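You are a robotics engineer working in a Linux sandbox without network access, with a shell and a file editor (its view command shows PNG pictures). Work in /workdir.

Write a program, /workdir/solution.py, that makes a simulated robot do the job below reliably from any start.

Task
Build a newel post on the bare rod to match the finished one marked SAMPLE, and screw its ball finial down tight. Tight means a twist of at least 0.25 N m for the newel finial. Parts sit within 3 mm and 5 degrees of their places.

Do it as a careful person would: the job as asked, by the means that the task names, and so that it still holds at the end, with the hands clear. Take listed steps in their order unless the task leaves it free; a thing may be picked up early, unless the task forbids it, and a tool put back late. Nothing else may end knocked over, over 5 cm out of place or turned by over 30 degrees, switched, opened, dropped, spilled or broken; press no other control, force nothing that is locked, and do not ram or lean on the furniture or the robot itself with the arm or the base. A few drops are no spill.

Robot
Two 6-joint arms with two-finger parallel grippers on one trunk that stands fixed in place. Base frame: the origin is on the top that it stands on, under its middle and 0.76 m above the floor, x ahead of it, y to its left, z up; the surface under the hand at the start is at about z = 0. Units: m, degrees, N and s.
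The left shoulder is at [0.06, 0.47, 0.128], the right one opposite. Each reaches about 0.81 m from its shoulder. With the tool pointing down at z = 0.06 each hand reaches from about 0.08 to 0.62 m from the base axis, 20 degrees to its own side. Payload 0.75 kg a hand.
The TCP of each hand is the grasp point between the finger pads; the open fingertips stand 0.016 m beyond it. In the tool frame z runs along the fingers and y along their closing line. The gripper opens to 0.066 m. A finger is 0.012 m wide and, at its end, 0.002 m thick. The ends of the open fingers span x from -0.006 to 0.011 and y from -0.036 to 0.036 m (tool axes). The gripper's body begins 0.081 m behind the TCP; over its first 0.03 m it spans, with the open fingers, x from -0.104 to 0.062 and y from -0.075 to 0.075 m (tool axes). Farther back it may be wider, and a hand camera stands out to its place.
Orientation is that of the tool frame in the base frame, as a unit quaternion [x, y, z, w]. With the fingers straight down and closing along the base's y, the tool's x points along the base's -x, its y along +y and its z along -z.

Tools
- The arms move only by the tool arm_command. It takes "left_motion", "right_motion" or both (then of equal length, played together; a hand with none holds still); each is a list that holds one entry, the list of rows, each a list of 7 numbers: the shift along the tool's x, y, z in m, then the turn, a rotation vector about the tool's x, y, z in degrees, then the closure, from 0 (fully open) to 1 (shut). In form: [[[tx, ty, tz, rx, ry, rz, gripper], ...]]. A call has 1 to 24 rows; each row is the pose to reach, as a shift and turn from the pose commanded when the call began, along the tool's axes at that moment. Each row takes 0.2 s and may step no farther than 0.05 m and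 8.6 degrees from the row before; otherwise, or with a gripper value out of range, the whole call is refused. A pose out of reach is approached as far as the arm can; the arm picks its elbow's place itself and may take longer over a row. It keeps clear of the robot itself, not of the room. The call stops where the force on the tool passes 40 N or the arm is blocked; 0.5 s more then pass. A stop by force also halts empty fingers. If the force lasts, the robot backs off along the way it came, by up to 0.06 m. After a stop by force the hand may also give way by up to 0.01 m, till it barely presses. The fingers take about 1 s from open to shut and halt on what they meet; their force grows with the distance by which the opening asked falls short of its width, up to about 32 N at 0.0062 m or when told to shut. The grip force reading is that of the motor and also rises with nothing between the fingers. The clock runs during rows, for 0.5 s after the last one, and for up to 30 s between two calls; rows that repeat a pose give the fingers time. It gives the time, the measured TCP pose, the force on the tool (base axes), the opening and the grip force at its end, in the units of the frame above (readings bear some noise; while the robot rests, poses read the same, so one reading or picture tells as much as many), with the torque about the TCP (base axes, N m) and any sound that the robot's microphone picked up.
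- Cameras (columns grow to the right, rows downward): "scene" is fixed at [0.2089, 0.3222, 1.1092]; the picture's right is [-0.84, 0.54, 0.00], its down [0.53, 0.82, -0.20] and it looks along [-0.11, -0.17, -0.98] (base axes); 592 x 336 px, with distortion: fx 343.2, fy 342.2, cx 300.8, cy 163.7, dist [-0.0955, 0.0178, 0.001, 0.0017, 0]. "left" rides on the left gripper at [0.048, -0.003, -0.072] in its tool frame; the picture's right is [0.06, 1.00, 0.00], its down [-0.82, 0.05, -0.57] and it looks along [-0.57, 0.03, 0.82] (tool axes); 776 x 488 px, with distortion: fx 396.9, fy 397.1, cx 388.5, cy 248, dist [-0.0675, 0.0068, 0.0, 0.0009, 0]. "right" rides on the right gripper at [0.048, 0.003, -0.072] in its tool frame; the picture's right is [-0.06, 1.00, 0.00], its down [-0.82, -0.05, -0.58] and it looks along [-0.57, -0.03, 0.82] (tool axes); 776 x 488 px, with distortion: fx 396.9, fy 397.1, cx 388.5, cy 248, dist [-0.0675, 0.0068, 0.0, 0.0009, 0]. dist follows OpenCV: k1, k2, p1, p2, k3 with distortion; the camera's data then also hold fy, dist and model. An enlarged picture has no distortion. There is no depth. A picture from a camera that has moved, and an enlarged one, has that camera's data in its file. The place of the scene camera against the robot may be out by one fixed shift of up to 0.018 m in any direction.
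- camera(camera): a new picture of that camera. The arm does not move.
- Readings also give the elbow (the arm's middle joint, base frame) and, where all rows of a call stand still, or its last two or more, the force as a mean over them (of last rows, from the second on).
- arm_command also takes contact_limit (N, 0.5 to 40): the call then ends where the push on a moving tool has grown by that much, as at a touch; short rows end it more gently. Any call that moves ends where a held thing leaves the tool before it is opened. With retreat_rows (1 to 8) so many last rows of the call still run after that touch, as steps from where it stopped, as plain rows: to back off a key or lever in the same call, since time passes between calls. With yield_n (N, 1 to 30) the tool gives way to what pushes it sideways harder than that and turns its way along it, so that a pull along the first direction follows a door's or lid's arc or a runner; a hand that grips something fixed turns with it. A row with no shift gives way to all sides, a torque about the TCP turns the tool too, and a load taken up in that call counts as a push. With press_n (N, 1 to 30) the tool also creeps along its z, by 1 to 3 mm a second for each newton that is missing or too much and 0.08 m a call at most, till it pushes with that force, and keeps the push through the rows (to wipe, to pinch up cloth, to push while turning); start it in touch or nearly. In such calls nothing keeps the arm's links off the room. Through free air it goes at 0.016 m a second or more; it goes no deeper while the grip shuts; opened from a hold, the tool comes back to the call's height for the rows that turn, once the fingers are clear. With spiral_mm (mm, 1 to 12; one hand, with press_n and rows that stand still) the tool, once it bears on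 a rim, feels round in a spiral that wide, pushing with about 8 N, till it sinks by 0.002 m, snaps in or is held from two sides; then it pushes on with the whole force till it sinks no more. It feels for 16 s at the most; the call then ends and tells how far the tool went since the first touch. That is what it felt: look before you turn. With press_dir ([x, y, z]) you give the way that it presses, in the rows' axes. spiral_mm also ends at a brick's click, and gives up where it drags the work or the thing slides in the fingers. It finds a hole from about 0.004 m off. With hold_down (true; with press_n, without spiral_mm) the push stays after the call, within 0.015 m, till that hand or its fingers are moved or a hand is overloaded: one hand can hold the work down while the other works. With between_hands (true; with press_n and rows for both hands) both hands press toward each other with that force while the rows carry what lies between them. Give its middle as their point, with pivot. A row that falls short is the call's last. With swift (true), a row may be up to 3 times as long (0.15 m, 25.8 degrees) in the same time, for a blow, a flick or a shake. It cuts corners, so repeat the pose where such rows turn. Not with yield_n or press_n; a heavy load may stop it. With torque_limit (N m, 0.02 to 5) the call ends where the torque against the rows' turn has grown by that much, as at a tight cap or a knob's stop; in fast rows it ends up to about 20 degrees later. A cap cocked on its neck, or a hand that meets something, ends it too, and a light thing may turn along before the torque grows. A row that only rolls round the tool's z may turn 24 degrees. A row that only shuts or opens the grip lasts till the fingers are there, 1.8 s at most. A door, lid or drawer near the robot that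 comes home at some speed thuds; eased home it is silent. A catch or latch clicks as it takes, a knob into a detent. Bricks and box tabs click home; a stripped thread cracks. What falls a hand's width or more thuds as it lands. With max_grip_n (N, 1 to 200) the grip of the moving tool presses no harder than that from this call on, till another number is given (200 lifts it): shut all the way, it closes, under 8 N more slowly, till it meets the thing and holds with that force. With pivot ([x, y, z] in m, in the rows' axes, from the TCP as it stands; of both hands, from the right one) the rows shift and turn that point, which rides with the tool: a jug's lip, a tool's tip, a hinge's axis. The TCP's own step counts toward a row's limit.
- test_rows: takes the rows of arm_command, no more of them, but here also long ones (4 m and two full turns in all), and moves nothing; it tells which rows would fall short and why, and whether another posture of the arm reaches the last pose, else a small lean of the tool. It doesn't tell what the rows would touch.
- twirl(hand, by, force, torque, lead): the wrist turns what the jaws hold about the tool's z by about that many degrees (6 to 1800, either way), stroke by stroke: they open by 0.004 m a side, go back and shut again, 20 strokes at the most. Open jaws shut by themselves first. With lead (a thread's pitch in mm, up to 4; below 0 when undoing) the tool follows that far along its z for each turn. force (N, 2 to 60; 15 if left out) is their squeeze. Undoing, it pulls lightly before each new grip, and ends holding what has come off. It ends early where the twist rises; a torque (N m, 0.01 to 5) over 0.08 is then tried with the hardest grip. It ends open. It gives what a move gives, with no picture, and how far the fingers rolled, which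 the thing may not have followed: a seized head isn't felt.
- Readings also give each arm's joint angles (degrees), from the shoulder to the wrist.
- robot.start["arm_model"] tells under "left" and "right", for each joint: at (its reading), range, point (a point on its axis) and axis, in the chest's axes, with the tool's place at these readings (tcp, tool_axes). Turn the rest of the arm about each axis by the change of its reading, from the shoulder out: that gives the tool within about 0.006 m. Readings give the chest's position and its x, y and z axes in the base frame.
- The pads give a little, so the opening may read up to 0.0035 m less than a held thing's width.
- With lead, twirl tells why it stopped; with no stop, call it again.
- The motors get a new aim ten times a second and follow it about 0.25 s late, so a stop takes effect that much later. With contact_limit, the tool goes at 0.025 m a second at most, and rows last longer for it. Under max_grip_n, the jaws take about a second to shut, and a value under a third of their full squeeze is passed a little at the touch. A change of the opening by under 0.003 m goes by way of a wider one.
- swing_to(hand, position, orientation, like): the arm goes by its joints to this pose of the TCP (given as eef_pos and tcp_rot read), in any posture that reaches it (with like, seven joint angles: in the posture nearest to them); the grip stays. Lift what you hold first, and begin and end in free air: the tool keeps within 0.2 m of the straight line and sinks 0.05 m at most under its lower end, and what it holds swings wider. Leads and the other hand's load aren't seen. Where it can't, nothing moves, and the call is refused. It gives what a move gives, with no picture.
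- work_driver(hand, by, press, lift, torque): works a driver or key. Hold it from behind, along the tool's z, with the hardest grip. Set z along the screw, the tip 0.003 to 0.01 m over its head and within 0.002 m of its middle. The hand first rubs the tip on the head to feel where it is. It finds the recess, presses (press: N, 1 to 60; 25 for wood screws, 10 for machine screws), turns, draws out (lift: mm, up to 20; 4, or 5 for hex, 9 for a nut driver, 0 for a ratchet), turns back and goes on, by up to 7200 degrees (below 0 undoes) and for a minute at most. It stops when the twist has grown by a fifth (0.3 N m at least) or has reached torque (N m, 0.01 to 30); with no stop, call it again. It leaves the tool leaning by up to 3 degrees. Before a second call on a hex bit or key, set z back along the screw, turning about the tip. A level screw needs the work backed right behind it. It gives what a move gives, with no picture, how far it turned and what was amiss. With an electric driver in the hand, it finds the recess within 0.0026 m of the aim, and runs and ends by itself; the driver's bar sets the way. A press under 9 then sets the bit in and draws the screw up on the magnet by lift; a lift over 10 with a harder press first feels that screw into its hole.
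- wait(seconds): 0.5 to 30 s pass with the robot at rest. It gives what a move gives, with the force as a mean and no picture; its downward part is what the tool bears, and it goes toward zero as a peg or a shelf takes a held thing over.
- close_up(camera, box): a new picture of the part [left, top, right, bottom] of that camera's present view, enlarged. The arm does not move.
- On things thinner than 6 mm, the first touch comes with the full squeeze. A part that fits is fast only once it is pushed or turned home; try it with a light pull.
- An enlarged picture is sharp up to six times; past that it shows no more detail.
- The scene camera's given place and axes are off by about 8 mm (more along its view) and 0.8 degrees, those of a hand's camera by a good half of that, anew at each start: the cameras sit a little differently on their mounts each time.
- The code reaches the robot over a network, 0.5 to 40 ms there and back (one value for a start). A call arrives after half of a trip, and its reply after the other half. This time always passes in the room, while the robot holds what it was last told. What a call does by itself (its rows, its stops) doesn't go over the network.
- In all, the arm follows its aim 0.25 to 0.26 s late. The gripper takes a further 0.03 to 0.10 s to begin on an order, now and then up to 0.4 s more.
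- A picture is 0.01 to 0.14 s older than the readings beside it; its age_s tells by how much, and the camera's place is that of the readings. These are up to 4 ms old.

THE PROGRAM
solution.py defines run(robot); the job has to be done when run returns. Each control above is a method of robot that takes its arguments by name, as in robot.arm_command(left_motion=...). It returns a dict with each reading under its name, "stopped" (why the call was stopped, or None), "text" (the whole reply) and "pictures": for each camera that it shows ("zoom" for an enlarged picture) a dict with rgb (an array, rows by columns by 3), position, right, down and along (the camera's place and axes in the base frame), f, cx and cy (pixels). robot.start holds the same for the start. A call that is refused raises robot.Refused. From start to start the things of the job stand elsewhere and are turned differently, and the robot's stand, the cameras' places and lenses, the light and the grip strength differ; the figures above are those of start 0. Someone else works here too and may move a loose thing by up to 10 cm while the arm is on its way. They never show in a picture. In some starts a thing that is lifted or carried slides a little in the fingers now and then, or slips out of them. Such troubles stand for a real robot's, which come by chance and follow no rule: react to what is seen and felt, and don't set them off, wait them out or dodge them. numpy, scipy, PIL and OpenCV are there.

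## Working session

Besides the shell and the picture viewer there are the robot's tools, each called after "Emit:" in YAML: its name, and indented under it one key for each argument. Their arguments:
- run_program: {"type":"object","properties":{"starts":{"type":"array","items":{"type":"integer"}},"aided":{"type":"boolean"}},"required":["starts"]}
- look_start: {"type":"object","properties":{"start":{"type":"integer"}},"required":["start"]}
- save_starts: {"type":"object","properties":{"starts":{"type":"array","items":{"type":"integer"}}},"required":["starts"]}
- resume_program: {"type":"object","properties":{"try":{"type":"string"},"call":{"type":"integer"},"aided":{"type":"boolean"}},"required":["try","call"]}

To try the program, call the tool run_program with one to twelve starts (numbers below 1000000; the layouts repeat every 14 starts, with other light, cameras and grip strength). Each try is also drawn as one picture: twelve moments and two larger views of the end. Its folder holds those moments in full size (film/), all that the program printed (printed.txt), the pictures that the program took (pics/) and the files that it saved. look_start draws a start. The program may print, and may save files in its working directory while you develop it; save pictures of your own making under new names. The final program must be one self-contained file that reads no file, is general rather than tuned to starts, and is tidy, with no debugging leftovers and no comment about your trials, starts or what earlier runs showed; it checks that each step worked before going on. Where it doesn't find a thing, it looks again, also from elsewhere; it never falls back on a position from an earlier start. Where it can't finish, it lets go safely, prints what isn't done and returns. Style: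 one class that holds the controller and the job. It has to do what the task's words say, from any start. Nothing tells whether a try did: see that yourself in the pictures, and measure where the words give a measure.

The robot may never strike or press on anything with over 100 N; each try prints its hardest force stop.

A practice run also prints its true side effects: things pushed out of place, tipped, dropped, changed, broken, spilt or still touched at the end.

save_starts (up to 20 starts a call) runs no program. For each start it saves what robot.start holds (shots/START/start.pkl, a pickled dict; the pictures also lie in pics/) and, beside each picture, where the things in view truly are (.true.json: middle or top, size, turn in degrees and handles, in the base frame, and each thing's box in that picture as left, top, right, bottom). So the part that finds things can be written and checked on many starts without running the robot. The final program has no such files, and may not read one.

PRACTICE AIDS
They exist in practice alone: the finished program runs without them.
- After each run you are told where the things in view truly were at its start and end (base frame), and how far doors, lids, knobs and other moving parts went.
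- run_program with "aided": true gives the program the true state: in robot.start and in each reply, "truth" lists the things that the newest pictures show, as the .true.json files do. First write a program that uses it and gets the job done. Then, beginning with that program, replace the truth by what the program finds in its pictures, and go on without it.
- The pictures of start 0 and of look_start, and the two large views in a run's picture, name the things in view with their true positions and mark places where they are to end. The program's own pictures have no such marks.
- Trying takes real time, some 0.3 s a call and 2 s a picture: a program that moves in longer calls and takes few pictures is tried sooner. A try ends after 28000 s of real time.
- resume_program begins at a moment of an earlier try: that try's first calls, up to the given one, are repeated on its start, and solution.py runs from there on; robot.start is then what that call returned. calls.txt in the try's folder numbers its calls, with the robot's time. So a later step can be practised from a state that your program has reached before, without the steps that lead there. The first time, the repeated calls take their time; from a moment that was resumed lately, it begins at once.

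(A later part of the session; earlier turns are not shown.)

View /workdir/v.png

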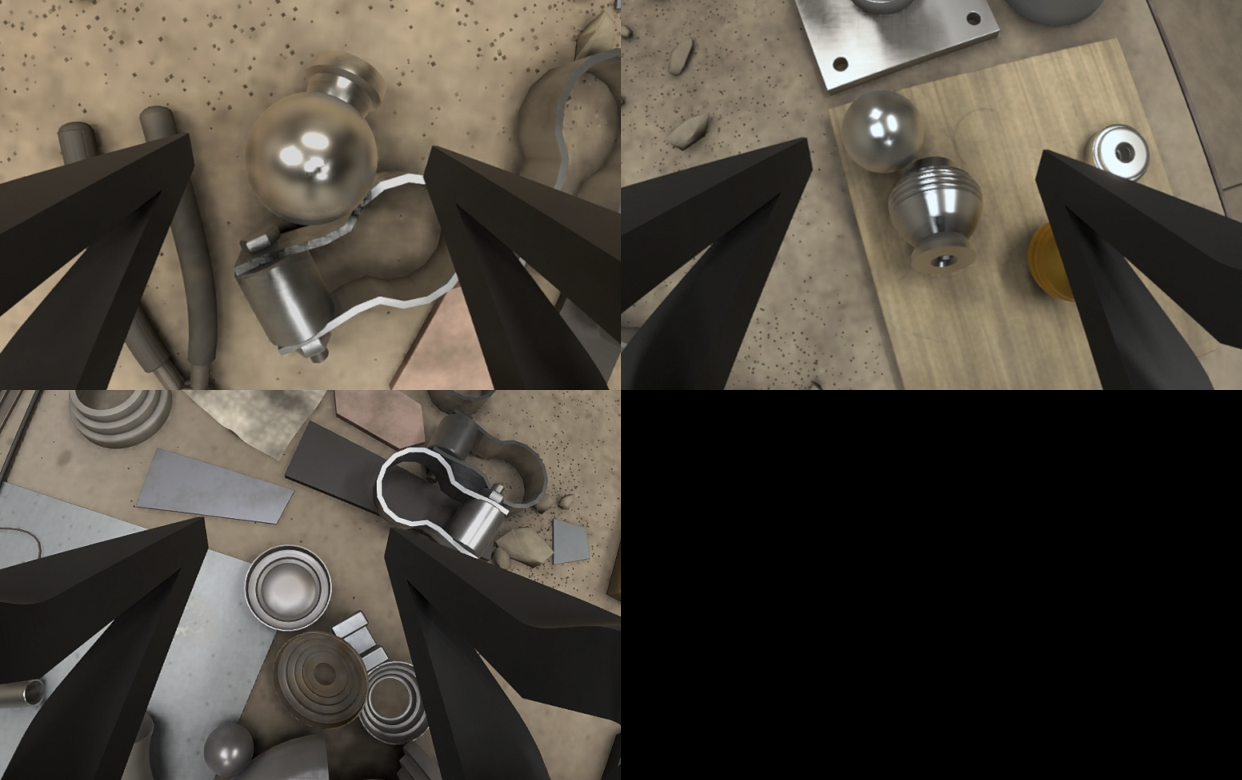

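```bash
cd /workdir && wc -l src/*.py && cat src/d_job.py
```

```text
   297 src/a_head.py
   640 src/b_vision.py
   376 src/c_ctrl.py
   759 src/d_job.py
     2 src/z_tail.py
  2074 total
    # ------------------------------------------------------------ finding things

    def find_posts(self):
        """Look over the bench until the sample, known by its label, and the bare rod are found."""
        for arm in self.arms:
            self.rise(arm, CLEAR_HEIGHT)
        self.rod = self.sample = None
        for (x, y), arm in itertools.product(SEARCH_SPOTS, self.arms):
            spot = np.array([x, arm.side * y, 0])
            view = self.look_down(arm, spot, 0.48, 35, 35)
            label = find_label(view, spot, 0.25)
            for plate in find_plates(view, spot, 0.25):
                if label is not None and np.linalg.norm(plate.position - label) < 0.09:
                    self.sample = plate.position * [1, 1, 0]
                elif self.sample is None or np.linalg.norm(plate.position - self.sample) > 0.12:
                    self.rod = plate.position * [1, 1, 0]
            if self.rod is not None and self.sample is not None:
                return
        raise RuntimeError("the sample and the bare rod weren't both found")

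    def find_rod(self, arm, twist):
        """Look from high above for the rod's plate, in case it has been moved."""
        plates = find_plates(self.look_down(arm, self.rod, 0.48, 35, twist), self.rod, 0.15)
        places = [plate.position * [1, 1, 0] for plate in plates if level_distance(plate.position, self.sample) > 0.12]
        if places:
            self.rod = places[0]

    def read_sample(self):
        """Look at the sample from the side for the order of its parts."""
        arm = self.nearest_arm(self.sample)
        for azimuth in (20, 40, 0, 60):
            view = self.look_across(arm, self.sample, -arm.side * azimuth)
            for plate in find_plates(view, self.sample, 0.12)[:1]:
                order, support = fit_sample(view, plate)
                if support > 0.55:
                    self.order, self.sample = order, plate.position * [1, 1, 0]
                    return
        raise RuntimeError("the order of the sample's parts couldn't be made out")

    def sight_post(self, arm, view, proof):
        """Find the post in a view, where it was or near there. Says whether it is where it was."""
        fit = arm.post and fit_post(view, arm.post.position, turn("z", bearing(arm.post.axes[:, 0])), self.stack, 0.5)
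        if not (fit and proof(fit)):
            fit = find_post(view, self.rod, 0.13, self.stack, 0.5, proof)
        if fit is None or np.linalg.norm(fit.position - self.sample) < 0.1:
            return False
        before, arm.post, self.rod = self.rod, fit, fit.position * [1, 1, 0]
        return np.linalg.norm(self.rod - before) < 0.025

    def sight_tip(self, arm, azimuth, lean):
        """Measure the rod's tip from close to where the hand will be when it threads a part."""
        for change in (0, 25, -25):
            tools = [leaning_tool(azimuth + change + more, lean) for more in fan(10, 60)]
            self.go_to_first(arm, ((self.rod + height * UP - 0.03 * heading(tool_angles(tool)[0]), tool)
                                   for height in (0.28, 0.31) for tool in tools), 0.015)
            if self.sight_post(arm, self.look(arm), is_post):
                return
        raise RuntimeError("the rod's tip isn't to be seen from above")

    def watch_post(self, arm, azimuth):
        """Put the arm where it sees the post from the side, about along this bearing."""
        for change in (0, 20, -20, 40):
            if self.sight_post(arm, self.look_across(arm, self.rod, azimuth + change), is_plate):
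                return
            self.find_rod(arm, 35 + change)
        raise RuntimeError("the post isn't to be seen from the side")

    def look_over(self, spot, twist):
        """A view from above of the bench round this spot, with the two posts masked."""
        view = self.look_down(self.nearest_arm(spot), spot * [1, 1, 0], 0.38, 40, twist)
        mask_post(view, self.rod, self.stack)
        mask_post(view, self.sample, self.order)
        return view

    def find_kit(self):
        """Look over the bench until most of the parts are seen together."""
        side = -np.sign(self.sample[1])
        for sign, (x, y) in itertools.product((side, -side), SEARCH_SPOTS):
            with noting_setback():
                spot = np.array([x, sign * y, 0])
                found = find_parts(self.look_over(spot, 35), dict.fromkeys(self.order, spot), 0.2, [])
                places = [place for strength, place in found.values() if strength > PLAIN]
                if len(places) >= 4:
                    self.last_seen = dict.fromkeys(self.order, np.median(places, axis=0))
                    return
        raise RuntimeError("the parts aren't to be seen on the bench")

    def check_loose(self, view):
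        """Forget the parts that aren't where they were, of those that the view takes in."""
        for name, place in list(self.loose.items()):
            part = PARTS[name]
            rim = circle_edges(place + part.grip * UP, part.radius, 12)[:, :3]
            if is_visible(view, project(view, rim)).all() and locate_part(view, part, place)[0] < FAINT:
                del self.loose[name]

    def survey(self, name):
        """Look for the named part round where it was last, and for the others too. Says whether it was found."""
        wanted = [other for other in self.order if other not in self.stack]
        evidence = dict.fromkeys(self.loose, PLAIN)

        def unsure():
            return [other for other in wanted if other not in self.loose or evidence[other] < PLAIN]

        for count, offset in enumerate(SURVEY_OFFSETS):
            focus = [name] if name in unsure() else unsure() or wanted
            spot = np.mean([self.last_seen[other] for other in focus], axis=0) + offset
            with noting_setback():
                view = self.look_over(spot, 35 + 45 * (count % 2))
                self.check_loose(view)
                centres = {other: self.last_seen[other] for other in unsure()}
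                taken = [place for other, place in self.loose.items() if other not in centres]
                for other, (strength, place) in find_parts(view, centres, 0.18 + 0.01 * count, taken).items():
                    if other not in self.loose or strength > evidence[other]:
                        evidence[other], self.loose[other] = strength, place
            if not unsure() or (name in self.loose and count >= 2):
                self.last_seen.update(self.loose)
                return True
        print(f"The {name} isn't to be seen on the bench.")
        return False

    # ------------------------------------------------------------ making room round the rod

    def draw_plate_out(self):
        """Pull the plate forward by its bare rod, so that the parts pass the foot of the robot's mast."""
        pull, opening = np.array([min(0.11 - self.rod[0], 0.045), 0, 0]), 0.03

        def poses(azimuth):
            tool, back = leaning_tool(azimuth, 55), -0.05 * heading(azimuth)
            return [(self.rod + 0.1 * UP - tool @ PINCH + shift, tool) for shift in (back, 0, pull, pull + back)]

        arm, azimuth = max(itertools.product(self.arms, range(0, 360, 5)),
                           key=lambda way: min(self.room(way[0], pose, opening, "post") for pose in poses(way[1])))
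        self.sight_tip(arm, azimuth, 40)
        before, on_rod, pulled, clear = poses(azimuth)
        arm.closure = 1 - opening / FULL_OPENING
        self.travel(arm, *before)
        try:
            self.move(arm, *on_rod, 0.005)
            self.grip(arm, "rod", ROD_RADIUS)
            self.move(arm, *pulled, 0.003, free=False)
            self.rod = self.rod + pull
        finally:
            self.set_jaws(arm, opening)
            self.move(arm, *clear, 0.008)
            arm.closure = 0.0
            self.rise(arm, 0.27)
        self.sight_tip(arm, azimuth, 40)

    # ------------------------------------------------------------ planning the grip

    def grip_pose(self, name, spot, tool, axes=UPRIGHT):
        """The TCP's pose that holds a part which rests with these axes, with the fingertips just off the ground."""
        tips = np.array([[-0.005, 0, 0.016], [0.010, 0, 0.016]]) - PINCH
        height = max(waist_height(PARTS[name], axes), 0.001 - (tips @ tool[2]).min())
        return spot + height * UP - tool @ PINCH, tool

    def room_to_grip(self, arm, name, spot, tool, axes=UPRIGHT):
        """The room round such a grip, or 0 if the hand can't come down to it."""
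        point, _ = self.grip_pose(name, spot, tool, axes)
        room = self.room(arm, (point, tool), self.opening_for(name), name)
        clear = room > 0.002 and all(self.room(arm, (point + z * UP, tool), but=name) > 0.015 for z in (0.1, 0.2))
        return room if clear else 0.0

    def pose_over_rod(self, name, height, azimuth, lean):
        """About the TCP's pose that holds a part at this height on the rod."""
        return self.grip_pose(name, self.rod + (height + 0.008) * UP, leaning_tool(azimuth, lean))

    def opening_for(self, name):
        return min(2 * PARTS[name].radius + 0.016, FULL_OPENING)

    def plan_azimuths(self, arm, name):
        """For each lean of the grip that has room over the rod, the way the fingers then point."""
        def room_at(height, azimuth, lean):
            return self.room(arm, self.pose_over_rod(name, height, azimuth, lean), self.opening_for(name), "post")

        favourite = bearing(self.rod - arm.shoulder) - arm.side * 55
        heights = np.linspace(top_of(self.stack), ROD_TOP + HOVER, 5)
        merits = {azimuth: min(0.015, *(room_at(height, azimuth, THREADING_LEAN) for height in heights))
                  - 0.0001 * abs(azimuth - favourite) for azimuth in favourite + np.array(fan(5, 150))}
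        ranked = [azimuth for azimuth in sorted(merits, key=merits.get, reverse=True)
                  if merits[azimuth] > max(merits.values()) - 0.008]
        choices = {lean: [azimuth for azimuth in ranked if room_at(heights[-1], azimuth, lean) > 0.008]
                   for lean in (THREADING_LEAN, 40, 35, 30, 25, 15, 5)}
        return {lean: azimuths[0] for lean, azimuths in choices.items() if azimuths}

    def plan_grip(self, arm, name, failed):
        """The tool's axes for picking a part up, and the fingers' azimuth at the rod.

        A grip is the better the more room it has, the more it is like the one at the rod and unlike failed ones.
        """
        plans = []
        for lean, azimuth in self.plan_azimuths(arm, name).items():
            over_rod = inverse_kinematics(arm, *self.pose_over_rod(name, ROD_TOP + HOVER, azimuth, lean))
            for way in range(0, 360, 5):
                point, tool = self.grip_pose(name, self.loose[name], leaning_tool(way, lean))
                room = self.room_to_grip(arm, name, self.loose[name], tool)
                if room:
                    effort = np.abs(inverse_kinematics(arm, point, tool) - over_rod)[3:].max()
                    repeats = sum(np.linalg.norm(to_rotvec(tool.T @ other)) < 15 for other in failed)
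                    merit = min(room, 0.014) - 0.00002 * effort + 0.00012 * lean - 0.004 * repeats
                    plans.append((merit, tool, azimuth))
        if not plans:
            del self.loose[name]
            raise RuntimeError(f"there is no room to take hold of the {name}")
        return max(plans, key=lambda plan: plan[0])[1:]

    # ------------------------------------------------------------ picking a part up

    def see_part(self, view, name, search, axes):
        """Fit a loose part, which rests with these axes, to a view from above."""
        part, place = PARTS[name], self.loose[name]
        if axes is UPRIGHT:
            fit = fit_standing(view, part, place, search)
        else:
            fit = fit_lying(view, part, place, max(search, 0.005), bearing(-axes[:, 2]) + np.array(fan(5, 10)))
        if fit.support < 0.45 or colour_match(view, part, fit.position) < 0.25:
            del self.loose[name]
            raise RuntimeError(f"the {name} isn't where it was")
        return fit

    def approach(self, arm, name, tool, axes):
        """Come down on a part with open jaws, looking again on the way.

        Only the closest views tell by the part's size whether it rests on the board or on the bench.
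        """
        arm.closure = 1 - self.opening_for(name) / FULL_OPENING
        self.travel(arm, *self.grip_pose(name, self.loose[name] + 0.16 * UP, tool, axes))
        for stage, (height, step, search) in enumerate(APPROACH):
            place = self.loose[name]
            point, _ = self.grip_pose(name, place + height * UP, tool, axes)
            self.move(arm, point, tool, step, **({"contact_limit": 20} if stage else {}))
            if self.pose(arm)[0][2] > point[2] + 0.005 + 0.1 * height:
                raise RuntimeError(f"the hand met something on its way down to the {name}")
            view = self.look(arm)
            if PARTS[name].topple and axes is UPRIGHT and not stage:
                self.check_not_toppled(view, name, place)
            fit = self.see_part(view, name, search, axes)
            close = place[2] + height < BOARD_TOP + 0.01
            self.loose[name] = fit.position if close else on_floor(view, PARTS[name], fit.position, place[2])
            grip = self.grip_pose(name, self.loose[name], tool, axes)
            if self.room(arm, grip, but=name, margin=1.0) < -0.002:
                raise RuntimeError(f"the {name} is too close to something for this grip")
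            if height == 0 and np.linalg.norm(grip[0] - point) < 0.007:
                break
        self.settle(arm, *grip, 0.0015)

    def pick(self, arm, name, tool, axes=UPRIGHT):
        """Take hold of a part that rests with these axes, and lift it."""
        part = PARTS[name]
        self.approach(arm, name, tool, axes)
        width = self.grip(arm, name, part.radius)
        spot = self.loose.pop(name)
        if axes is UPRIGHT:
            spot = fit_part(self.look(arm), part, spot, 0.004, 0.004).position
            self.stands.append(spot)
        arm.held = SimpleNamespace(name=name, width=width, home=(spot, axes), threaded=False)
        self.hold_at(arm, resting_foot(part, spot, axes), axes)
        self.doubt_sag(arm, 0.1)
        self.rise(arm, spot[2] + 0.18)

    def held_pose(self, arm):
        tcp, tool = self.pose(arm)
        return tcp + tool @ arm.held.position, tool @ arm.held.axes

    def hold_at(self, arm, foot, axes):
        """Take note that the held part has this pose now."""
        tcp, tool = self.pose(arm)
        arm.held.position, arm.held.axes = tool.T @ (foot - tcp), tool.T @ axes

    def carrying_pose(self, arm, foot, azimuth):
        """The TCP's pose that puts the held part upright with its foot at this point."""
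< truncated lines 279-463 >
...an + 3 - start) / 1.5) + 2)[1:]
        tools = [leaning_tool(azimuth, angle) for angle in angles]
        self.follow(arm, [(pads - axes @ pinch, axes) for axes in tools], free=False)
        self.set_jaws(arm, 0)
        self.move(arm, pads - leaning_tool(azimuth, lean) @ pinch, leaning_tool(azimuth, lean), free=False)
        self.hold_at(arm, foot, np.eye(3))

    def lower(self, arm, azimuth):
        """Take the threaded part down to its seat, with the fingers leaning so that the rod passes the hand."""
        seat = top_of(self.stack)
        point, tool = self.carrying_pose(arm, self.on_rod(arm, seat), azimuth)
        if gap_to_posts(HAND_BODY @ tool.T + point, [(*arm.post.tip[:2], ROD_RADIUS, arm.post.tip[2], 0.0)]) < 0.005:
            self.slide_down(arm, ROD_TOP - PARTS[arm.held.name].height - 0.008, azimuth)
            self.pivot_held(arm, THREADING_LEAN + 1)
        self.slide_down(arm, seat, azimuth)

    def free_hand(self, arm):
        """Let go of what the hand holds, on the rod or else at its home on the bench, and back away."""
        held = arm.held
        if held and not held.threaded:
            tool = held.home[1] @ held.axes.T
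            point = resting_foot(PARTS[held.name], *held.home) - tool @ held.position
            self.rise(arm, point[2] + 0.16)
            self.travel(arm, point + 0.16 * UP, tool)
            self.move(arm, point + 0.02 * UP, tool, 0.015)
            with noting_setback():
                self.move(arm, point, tool, 0.002, free=False, contact_limit=20)
            self.loose[held.name] = self.last_seen[held.name] = held.home[0]
        self.set_jaws(arm, self.opening_for(held.name) if held else FULL_OPENING)
        arm.held = None
        self.doubt_sag(arm, 0.1)
        point, tool = self.pose(arm)
        if held and held.threaded:
            self.move(arm, point - 0.06 * tool[:, 2], tool, 0.008)
        arm.closure = 0.0
        self.rise(arm, 0.27)

    def height_on_rod(self, watcher, name):
        """How far the part sits above its seat, as seen from the side; None if it isn't there."""
        part, below = PARTS[name], (top_of(self.stack) - ROD_TOP) * UP
        view = self.look_closely(watcher, self.box_around(watcher, watcher.post.tip + below + 0.01 * UP))
        if name == FINIAL:
            self.watch_tip(watcher, view, 0.012)
            seat = watcher.post.tip + below
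        else:
            seat = watcher.post.position + top_of(self.stack) * watcher.post.axes[:, 2]
        fit = fit_from_side(view, part, seat + 0.005 * UP, np.eye(3), 0.01, 0)
        if fit.support < 0.42 or colour_match(view, part, fit.position) < 0.5:
            return None
        return fit.position[2] - seat[2]

    def gap_under(self, watcher, name, azimuth, widest):
        """The gap between the part and its seat; None if no view from the side shows it that far down the rod."""
        for change in (0, 25, -25):
            self.watch_post(watcher, azimuth + change)
            height = self.height_on_rod(watcher, name)
            if height is not None and height < widest:
                return height
        return None

    def is_fitted(self, watcher, name, azimuth):
        """Whether the part rests on its seat, or the finial on the rod's tip."""
        return self.gap_under(watcher, name, azimuth, FINIAL_GAP if name == FINIAL else 0.004) is not None

    def take_to_rod(self, name, failed):
        """Make one attempt to put the part on the rod. Says whether it is there."""
        for arm in self.arms:
            if arm.held:
                self.free_hand(arm)
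        if name in self.toppled:
            self.stand_up(name, self.toppled.pop(name))
        if not self.stack and np.linalg.norm(self.rod) < MAST_CLEARANCE:
            with noting_setback():
                self.draw_plate_out()
        if not self.survey(name):
            watcher = self.nearest_arm(self.sample)
            fitted = self.is_fitted(watcher, name, watcher.side * 50)
            if PARTS[name].topple and not fitted:
                self.look_for_toppled(name)
            return fitted
        arm = self.nearest_arm(self.loose[name])
        self.make_way(arm, self.rod)
        tool, azimuth = self.plan_grip(arm, name, failed)
        self.sight_for_threading(arm, azimuth, tool_angles(tool)[1])
        carried = False
        with noting_setback():
            self.pick(arm, name, tool)
            self.bring_over_rod(arm, azimuth)
            carried = True
            self.thread(arm, azimuth)
            if name != FINIAL:
                self.lower(arm, azimuth)
        self.free_hand(arm)
        if name in self.loose:
            failed.append(tool)
            return False
        return carried and self.is_fitted(self.other(arm), name, azimuth + arm.side * 90)

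    def put_on(self, name):
        """Put the next part on the rod, starting over whenever something goes amiss."""
        failed = []
        for _ in range(ATTEMPTS):
            with noting_setback():
                if self.take_to_rod(name, failed):
                    return
        raise RuntimeError(f"the {name} couldn't be put on the rod")

    # ------------------------------------------------------------ screwing the finial down

    def turning_pose(self, azimuth, lean, back=0.0):
        """The TCP's pose with the finial's ball between the pads, or so far back from there."""
        tool = leaning_tool(azimuth, lean)
        return self.loose[FINIAL] + PARTS[FINIAL].grip * UP - (BALL_DEPTH + back) * tool[:, 2], tool

    def longest_stroke(self, arm, lean):
        """The first and the last azimuth of the longest turn about the ball that has room."""
        strokes, first, before = [(0, 0)], None, None
        for azimuth in range(360, -360, -10):
            point, tool = self.turning_pose(azimuth, lean)
            q = inverse_kinematics(arm, point, tool)
            if min(self.room(arm, (point + rise * UP, tool), but=FINIAL) for rise in (-0.012, 0.01)) < 0.012:
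                first = None
                continue
            if first is None or np.abs(q - before).max() > 40:
                first = azimuth
            before = q
            if first - azimuth <= 300:
                strokes.append((first, azimuth))
        return max(strokes, key=lambda stroke: stroke[0] - stroke[1])

    def plan_strokes(self, failed):
        """The arm, the lean and the stroke for turning the finial, with a way for the hand to come and go."""
        plans = []
        for arm, lean in itertools.product(self.arms, fan(10, 40)):
            self.loose[FINIAL] = arm.post.position + FINIAL_START * UP
            first, last = self.longest_stroke(arm, lean)
            ways = ((azimuth, lean + more) for more in fan(10, 30) for azimuth in range(last, first + 1, 10))
            way_in = next((way for way in ways if self.room(arm, self.turning_pose(*way, 0.06)) > 0.012), None)
            if first - last >= 40 and way_in:
                plans.append(SimpleNamespace(arm=arm, lean=lean, first=first, last=last, way_in=way_in))
        if not plans:
            raise RuntimeError("there is no room to turn the finial")
        return max(plans, key=lambda plan: plan.first - plan.last - 3 * abs(plan.lean)
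                   - 80 * failed.count((plan.arm.hand, plan.lean)))

    def see_ball(self, arm, search):
        """Measure with the hand's own camera where the finial is."""
        fit = fit_part(self.look(arm), PARTS[FINIAL], self.loose[FINIAL], search, 0.004)
        if fit.support < 0.4:
            raise RuntimeError("the finial isn't to be seen between the fingers")
        self.loose[FINIAL] = fit.position

    def reach_ball(self, plan):
        """Put the open fingers round the ball, looking again on the way."""
        azimuth, lean = plan.way_in
        self.travel(plan.arm, *self.turning_pose(azimuth, lean, 0.06))
        for search, back in ((0.02, 0.03), (0.006, 0.012), (0.004, 0.0)):
            self.see_ball(plan.arm, search)
            self.move(plan.arm, *self.turning_pose(azimuth, lean if back > 0.02 else plan.lean, back), 0.008)

    def leave_ball(self, plan):
        """Let go of the ball, and go back the way the hand came."""
        self.set_jaws(plan.arm, FULL_OPENING)
        self.sweep(plan, plan.way_in[0], 24)
        self.move(plan.arm, *self.turning_pose(*plan.way_in, 0.06), 0.008)

    def sweep(self, plan, end, step, press=None, **options):
        """Turn the hand about the ball to this azimuth. A hand that grips follows the thread and presses down."""
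        start = plan.last + (tool_angles(self.pose(plan.arm)[1])[0] - plan.last + 30) % 360 - 30
        path = []
        for azimuth in np.linspace(start, end, int(abs(end - start) / step) + 2)[1:]:
            point, tool = self.turning_pose(azimuth, plan.lean)
            sink = 0 if press is None else press + THREAD_PITCH * (start - azimuth) / 360
            path.append((point - sink * UP, tool))
        return self.follow(plan.arm, path, free=press is None, swift=step > 8, **options)

    def centre_on_ball(self, plan, azimuth):
        """Go back with open jaws for a new grip. Gives the twist that the joints' friction alone shows."""
        self.sweep(plan, min(azimuth + 6, plan.first), 24)
        self.see_ball(plan.arm, 0.003)
        self.sweep(plan, azimuth, 2)
        idle = self.twist(plan)
        self.settle(plan.arm, *self.turning_pose(azimuth, plan.lean), 0.0015)
        return idle

    def twist(self, plan):
        """The torque against screwing down, as the wrist's last joint bears it."""
        axis = self.pose(plan.arm)[1][:, 2]
        return self.reading(plan.arm, "moment") @ axis / axis[2]

    def run_down(self, plan, gap, force):
        """Turn the finial with a light grip, stroke by stroke, until it meets its seat.

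        A limit on the torque counts from the start of a call. So near the seat a stroke is slow and takes
        one call, with a grip that doesn't slip before that limit is reached.
        """
        seat, left, turned = self.loose[FINIAL][2] - gap, gap, 0
        while turned < 3600:
            self.centre_on_ball(plan, plan.first)
            left = min(left, self.loose[FINIAL][2] - seat)
            if gap - left < THREAD_PITCH * turned / 720 - 0.002:
                raise RuntimeError("the finial doesn't go down the thread")
            near = left < 0.003
            end = max(plan.last, plan.first - 130) if near else plan.last
            self.grip(plan.arm, "ball", PARTS[FINIAL].radius, force + 8 * near)
            resisted = self.sweep(plan, end, 6 if near else 24, 0.002, torque_limit=0.15)
            if resisted and not near:
                self.sweep(plan, plan.first, 6, 0.002)
            self.set_jaws(plan.arm, 0.06)
            if resisted and near:
                return
            turned += plan.first - end
        raise RuntimeError("the finial didn't meet its seat")

    def wring(self, plan):
        """With a firm grip, turn on in small steps until the twist is well over the one asked for.

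        The hand presses down the while, which keeps the plate from turning on the bench.
        """
        idle, twists = self.centre_on_ball(plan, plan.first - 6), [0.0]
        self.grip(plan.arm, "ball", PARTS[FINIAL].radius)
        for azimuth in range(plan.first - 10, max(plan.last, plan.first - 90), -4):
            self.sweep(plan, azimuth, 2, min(0.004 + 0.001 * len(twists), 0.012))
            twists.append(self.twist(plan) - idle)
            if min(twists[-2:]) > 1.5 * TIGHT_TORQUE:
                return twists[-1]
        raise RuntimeError(f"the finial's twist rose to only {max(twists):.2f} N m")

    def tighten(self, failed):
        """Screw the finial down from wherever it is on the thread, and give the twist that it took."""
        self.loose[FINIAL] = self.rod + FINIAL_START * UP
        for arm in sorted(self.arms, key=lambda arm: np.linalg.norm(self.pose(arm)[0] - self.loose[FINIAL])):
            self.watch_post(arm, arm.side * 50)
        plan, force = self.plan_strokes(failed), 8 + 4 * len(failed)
        failed.append((plan.arm.hand, plan.lean))
        watcher = self.other(plan.arm)
        gap = self.gap_under(watcher, FINIAL, watcher.side * 50, FINIAL_GAP)
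        if gap is None:
            raise RuntimeError("the finial isn't to be seen on the rod")
        self.loose[FINIAL] = plan.arm.post.position + (top_of(self.stack) + gap) * UP
        self.reach_ball(plan)
        try:
            self.run_down(plan, gap, force)
            twist = self.wring(plan)
        finally:
            self.leave_ball(plan)
        self.park(plan.arm)
        if self.gap_under(watcher, FINIAL, watcher.side * 50, 0.0015) is None:
            raise RuntimeError("the finial is tight on the thread but not down on its seat")
        return twist

    def fit_finial(self):
        """Put the finial on and screw it down, starting over whenever something goes amiss."""
        self.put_on(FINIAL)
        failed = []
        for _ in range(ATTEMPTS):
            with noting_setback():
                return self.tighten(failed)
            with noting_setback():
                watcher, nearer = sorted(self.arms, key=lambda arm: -np.linalg.norm(self.pose(arm)[0] - self.rod))
                self.rise(nearer, CLEAR_HEIGHT)
                if not self.is_fitted(watcher, FINIAL, watcher.side * 50):
                    del self.loose[FINIAL]
                    self.put_on(FINIAL)
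        raise RuntimeError("the finial couldn't be screwed down tight")

    # ------------------------------------------------------------ the job

    def prepare(self):
        """Get to know the bench and the arms' errors, starting over whenever something goes amiss."""
        for _ in range(ATTEMPTS):
            with noting_setback():
                self.find_posts()
                self.calibrate()
                self.read_sample()
                self.find_kit()
                return
        raise RuntimeError("the things for the job weren't all found")

    def build(self):
        """Do the job, and give the twist that the finial took."""
        self.prepare()
        for name in self.order[:-1]:
            self.put_on(name)
            self.stack.append(name)
        return self.fit_finial()

    def run(self):
        """Build the post, tell how it went, and take the hands clear."""
        try:
            twist = self.build()
            print(f"The post is built, and its finial is screwed down with {twist:.2f} N m.")
        except TROUBLES as trouble:
            missing = ", ".join(name for name in self.order if name not in self.stack)
            print(f"Giving up: {trouble}. Not done: {missing}.")
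        for arm in self.arms:
            try:
                if arm.held:
                    self.free_hand(arm)
                self.park(arm)
            except TROUBLES as trouble:
                print(f"The {arm.hand} arm stays where it is: {trouble}.")
```

```bash
cd /workdir && sed -n 278,465p src/d_job.py; cat dev/ed.py
```

```text
    def check_not_toppled(self, view, name, place):
        """From above a toppled part may look like a standing one. The finial differs only by its neck."""
        part = PARTS[name]
        standing = 0.0 if name == FINIAL else fit_standing(view, part, place, 0.025).support
        if standing < 0.8:
            fit = fit_lying(view, part, place, 0.025, range(0, 360, 10))
            if fit.support > max(standing, 0.49) and (name != FINIAL or neck_glint(view, fit) > 0.7):
                self.toppled[name] = bearing(-fit.axes[:, 2])
                self.loose[name] = self.last_seen[name] = on_floor(view, part, fit.position, BOARD_TOP)
                raise RuntimeError(f"the {name} lies on its side")

    def look_for_toppled(self, name):
        """Look closely at the unknown things that gleam round the place where a part was last."""
        centre = self.last_seen[name]
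        for twist in (35, 80):
            places = [place for place in find_gleams(self.look_over(centre, twist), PARTS[name], centre, 0.2)
                      if gap_to_posts(place[None], self.obstacles()) > 0.012]
            for place in places[:3]:
                self.check_not_toppled(self.look_down(self.nearest_arm(place), place, 0.22, 40, twist), name, place)

    def plan_righting(self, name, foot_way):
        """The arm, the tool's and the part's axes for picking a toppled part up, and its stand and axes after that.

        If no grip lets a hand stand it up, it is laid down again with its foot toward a better side.
        """
        def room_at_stand(stand, spin):
            axes = turn("z", spin) @ (UPRIGHT if upright else lying)
            tools = [axes @ lying.T @ tool]
            if not upright:
                tools.append(leaning_tool(bearing(-axes[:, 2]), THREADING_LEAN))
            return min(self.room_to_grip(arm, name, stand, other, axes) for other in tools)

        part, grips = PARTS[name], []
        ways = [foot_way, foot_way + 180] if part.reversible else [foot_way]
        for arm, way, side, skew, lean in itertools.product(
                self.arms, ways, (0, 180), fan(10, 30 if name == FINIAL else 20), (THREADING_LEAN, 35, 25, 5)):
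            tool, lying = leaning_tool(way + side + skew, lean), lying_axes(part, way)
            room = self.room_to_grip(arm, name, self.loose[name], tool, lying)
            if room:
                grips.append((min(room, 0.014) + 0.00012 * (lean - abs(skew)), arm, tool, lying))
        grips.sort(key=lambda grip: -grip[0])
        stands = [stand for stand in self.stands if gap_to_posts(stand[None], self.obstacles(name)) > part.radius]
        for upright, (_, arm, tool, lying) in itertools.product((True, False), grips):
            stand, spin = max(itertools.product(stands, range(0, 360, 15)), key=lambda way: room_at_stand(*way))
            if room_at_stand(stand, spin) > 0.012:
                return arm, tool, lying, (stand, turn("z", spin) @ (UPRIGHT if upright else lying))
        raise RuntimeError(f"there is no room to take hold of the toppled {name}")

    def stand_up(self, name, foot_way):
        """Pick a toppled part up by its waist and set it down on a level spot, on its foot if the hand can."""
        for arm in self.arms:
            self.park(arm)
        arm, tool, lying, home = self.plan_righting(name, foot_way)
        try:
            self.pick(arm, name, tool, lying)
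            arm.held.home = home
        finally:
            self.free_hand(arm)

    # ------------------------------------------------------------ putting it on the rod

    def watch_tip(self, watcher, view, search):
        """Measure the rod's tip in an enlarged view from the side."""
        tip = fit_tip(view, watcher.post.tip, self.stack, search)
        if tip.support < 0.3:
            raise RuntimeError("the top of the post isn't where it was")
        watcher.post.tip = tip.position

    def see_held(self, arm):
        """Check with the hand's own camera whether the held part has slid in the fingers.

        The jaws keep its waist in the middle, so a crown that has moved toward one of them tells of a tilt.
        """
        part, (foot, axes) = PARTS[arm.held.name], self.held_pose(arm)
        crown = foot + part.crown * axes[:, 2]
        fit = fit_crown(self.look(arm), part, crown)
        if fit.support < 0.4:
            raise RuntimeError(f"the {arm.held.name} has turned in the fingers")
        if np.linalg.norm((fit.position - crown) * [1, 1, 0.25]) > 0.001:
            jaws, lever = self.pose(arm)[1][:, 1], part.crown - part.grip
            tilt = np.degrees((fit.position - crown) @ jaws * lever / (lever**2 + 0.008**2))
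            axes = from_rotvec(tilt * np.cross(UP, jaws)) @ axes
            self.hold_at(arm, fit.position - part.crown * axes[:, 2], axes)

    def watch_held(self, arm, tip_shows=True):
        """Have the other hand's camera measure the held part against the rod's tip. Says whether it showed clearly."""
        self.see_held(arm)
        watcher, part = self.other(arm), PARTS[arm.held.name]
        foot, axes = self.held_pose(arm)
        view = self.look_closely(watcher, watcher.backdrop.box)
        if tip_shows:
            self.watch_tip(watcher, view, 0.003)
        ignore_backdrop(view, watcher.backdrop)
        expected = watcher.post.tip + foot - arm.post.tip
        fit = fit_from_side(view, part, expected, axes, 0.0045, 12)
        if fit.support < 0.35:
            return False
        toward, *seen = side_axes(view, expected)
        tool = self.pose(arm)[1]
        tilted = from_rotvec(to_rotvec(fit.axes @ axes.T) @ toward * (tool[:, 1] @ toward) * tool[:, 1]) @ axes
        swing = (axes - tilted) @ (part.crown * UP)
        self.hold_at(arm, foot + swing, tilted)
        forward = np.stack([heading(tool_angles(tool)[0]), UP], 1)
        error = forward @ np.linalg.solve(seen @ forward, seen @ (fit.position - expected - swing))
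        arm.post.tip = arm.post.tip - error
        return fit.support > 0.45

    def sight_for_threading(self, arm, azimuth, lean):
        """Have both hands find the rod's tip: the other one from the side, where it stays, and this one from above."""
        watcher, planned = self.other(arm), self.rod
        self.watch_post(watcher, azimuth + arm.side * 90)
        watcher.backdrop = self.look_closely(watcher, self.box_around(watcher, watcher.post.tip + 0.02 * UP))
        self.watch_tip(watcher, watcher.backdrop, 0.012)
        self.sight_tip(arm, azimuth, lean)
        if max(level_distance(watcher.post.position, place) for place in (planned, arm.post.position)) > 0.025:
            raise RuntimeError("the plate isn't where it was")

    def bring_over_rod(self, arm, azimuth):
        """Carry the held part to just over the rod, under the eyes of the other hand."""
        watcher, before = self.other(arm), self.other(arm).post
        self.travel(arm, *self.carrying_pose(arm, arm.post.tip + HOVER * UP, azimuth))
        if (not self.sight_post(watcher, self.look(watcher), is_plate)
                or np.linalg.norm(watcher.post.position - before.position) > 0.012):
            raise RuntimeError("the plate isn't where it was")
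        watcher.post = before
        self.move(arm, *self.carrying_pose(arm, arm.post.tip + 0.025 * UP, azimuth), 0.005)
        self.watch_held(arm)

    def thread(self, arm, azimuth):
        """Feel the held part onto the rod's tip."""
        def over_tip(height):
            return self.carrying_pose(arm, arm.post.tip + nudge * heading(azimuth + 90) + height * UP, azimuth)

        is_finial = arm.held.name == FINIAL
        entry, pushes = (0.0015, (0.008, 0.012)) if is_finial else (0.008, (0.013, 0.02))
        for nudge in (0, 0.002, -0.002, 0.004, -0.004):
            self.move(arm, *over_tip(0.012), 0.005)
            self.watch_held(arm)
            self.settle(arm, *over_tip(0.005))
            for push in pushes:
                self.move(arm, *over_tip(-push), 0.002, free=False)
                seen = self.watch_held(arm, tip_shows=False)
                foot, axes = self.held_pose(arm)
                depth = arm.post.tip[2] - foot[2]
                in_line = level_distance(arm.post.tip, foot) < 0.006 and axes[2, 2] > np.cos(np.radians(7))
                if in_line and depth > entry and (seen or not is_finial):
                    arm.held.threaded, arm.post.tip = True, foot + depth * UP
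                    return
                if not in_line or depth < entry - 0.006:
                    break
            self.move(arm, self.pose(arm)[0] + (depth + 0.016) * UP, self.pose(arm)[1], 0.005)
        raise RuntimeError(f"the {arm.held.name} didn't go onto the rod")

    def on_rod(self, arm, height):
        """The point on the rod at this height over the bench."""
        return arm.post.tip + (height - ROD_TOP) * UP

    def slide_down(self, arm, height, azimuth):
        """Take the threaded part down to this height, making up for what the hand trails by."""
        start, trail = self.held_pose(arm)[0][2] - self.on_rod(arm, 0)[2], 0.0
        for level in np.linspace(start, height, int(abs(start - height) / 0.035) + 2)[1:]:
            self.move(arm, *self.carrying_pose(arm, self.on_rod(arm, level - trail), azimuth), 0.005, free=False)
            trail += self.held_pose(arm)[0][2] - self.on_rod(arm, level)[2]
            if trail > 0.018:
                raise RuntimeError(f"the {arm.held.name} stuck on the rod")

    def pivot_held(self, arm, lean):
        """With the part on the rod and the grip eased, lean the fingers further about their pads.

        The pads drag the part along until it binds on the rod, so they go a little past the mark and come back.
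        """
        tcp, tool = self.pose(arm)
        foot, _ = self.held_pose(arm)
        azimuth, start = tool_angles(tool)
        pads = foot + UP * np.clip((tcp + tool @ PINCH - foot)[2], 0, PARTS[arm.held.name].height)
        pinch = tool.T @ (pads - tcp)
        self.set_jaws(arm, 0, 5)
        angles = np.linspace(start, lean + 3, int(abs(lean + 3 - start) / 1.5) + 2)[1:]
        tools = [leaning_tool(azimuth, angle) for angle in angles]
        self.follow(arm, [(pads - axes @ pinch, axes) for axes in tools], free=False)
        self.set_jaws(arm, 0)
        self.move(arm, pads - leaning_tool(azimuth, lean) @ pinch, leaning_tool(azimuth, lean), free=False)
        self.hold_at(arm, foot, np.eye(3))

    def lower(self, arm, azimuth):
        """Take the threaded part down to its seat, with the fingers leaning so that the rod passes the hand."""
        seat = top_of(self.stack)
def sub(f,*pairs):
    f='/workdir/'+f; s=open(f).read()
    for a,b in zip(pairs[::2],pairs[1::2]):
        assert s.count(a)==1,(s.count(a),a)
        s=s.replace(a,b)
    open(f,'w').write(s)
def between(f,a,b,new):
    f='/workdir/'+f; s=open(f).read(); i=s.index(a); j=s.index(b,i+1) if b else len(s)
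    open(f,'w').write(s[:i]+new+s[j:])
A,B,C,D='src/a_head.py','src/b_vision.py','src/c_ctrl.py','src/d_job.py'
```

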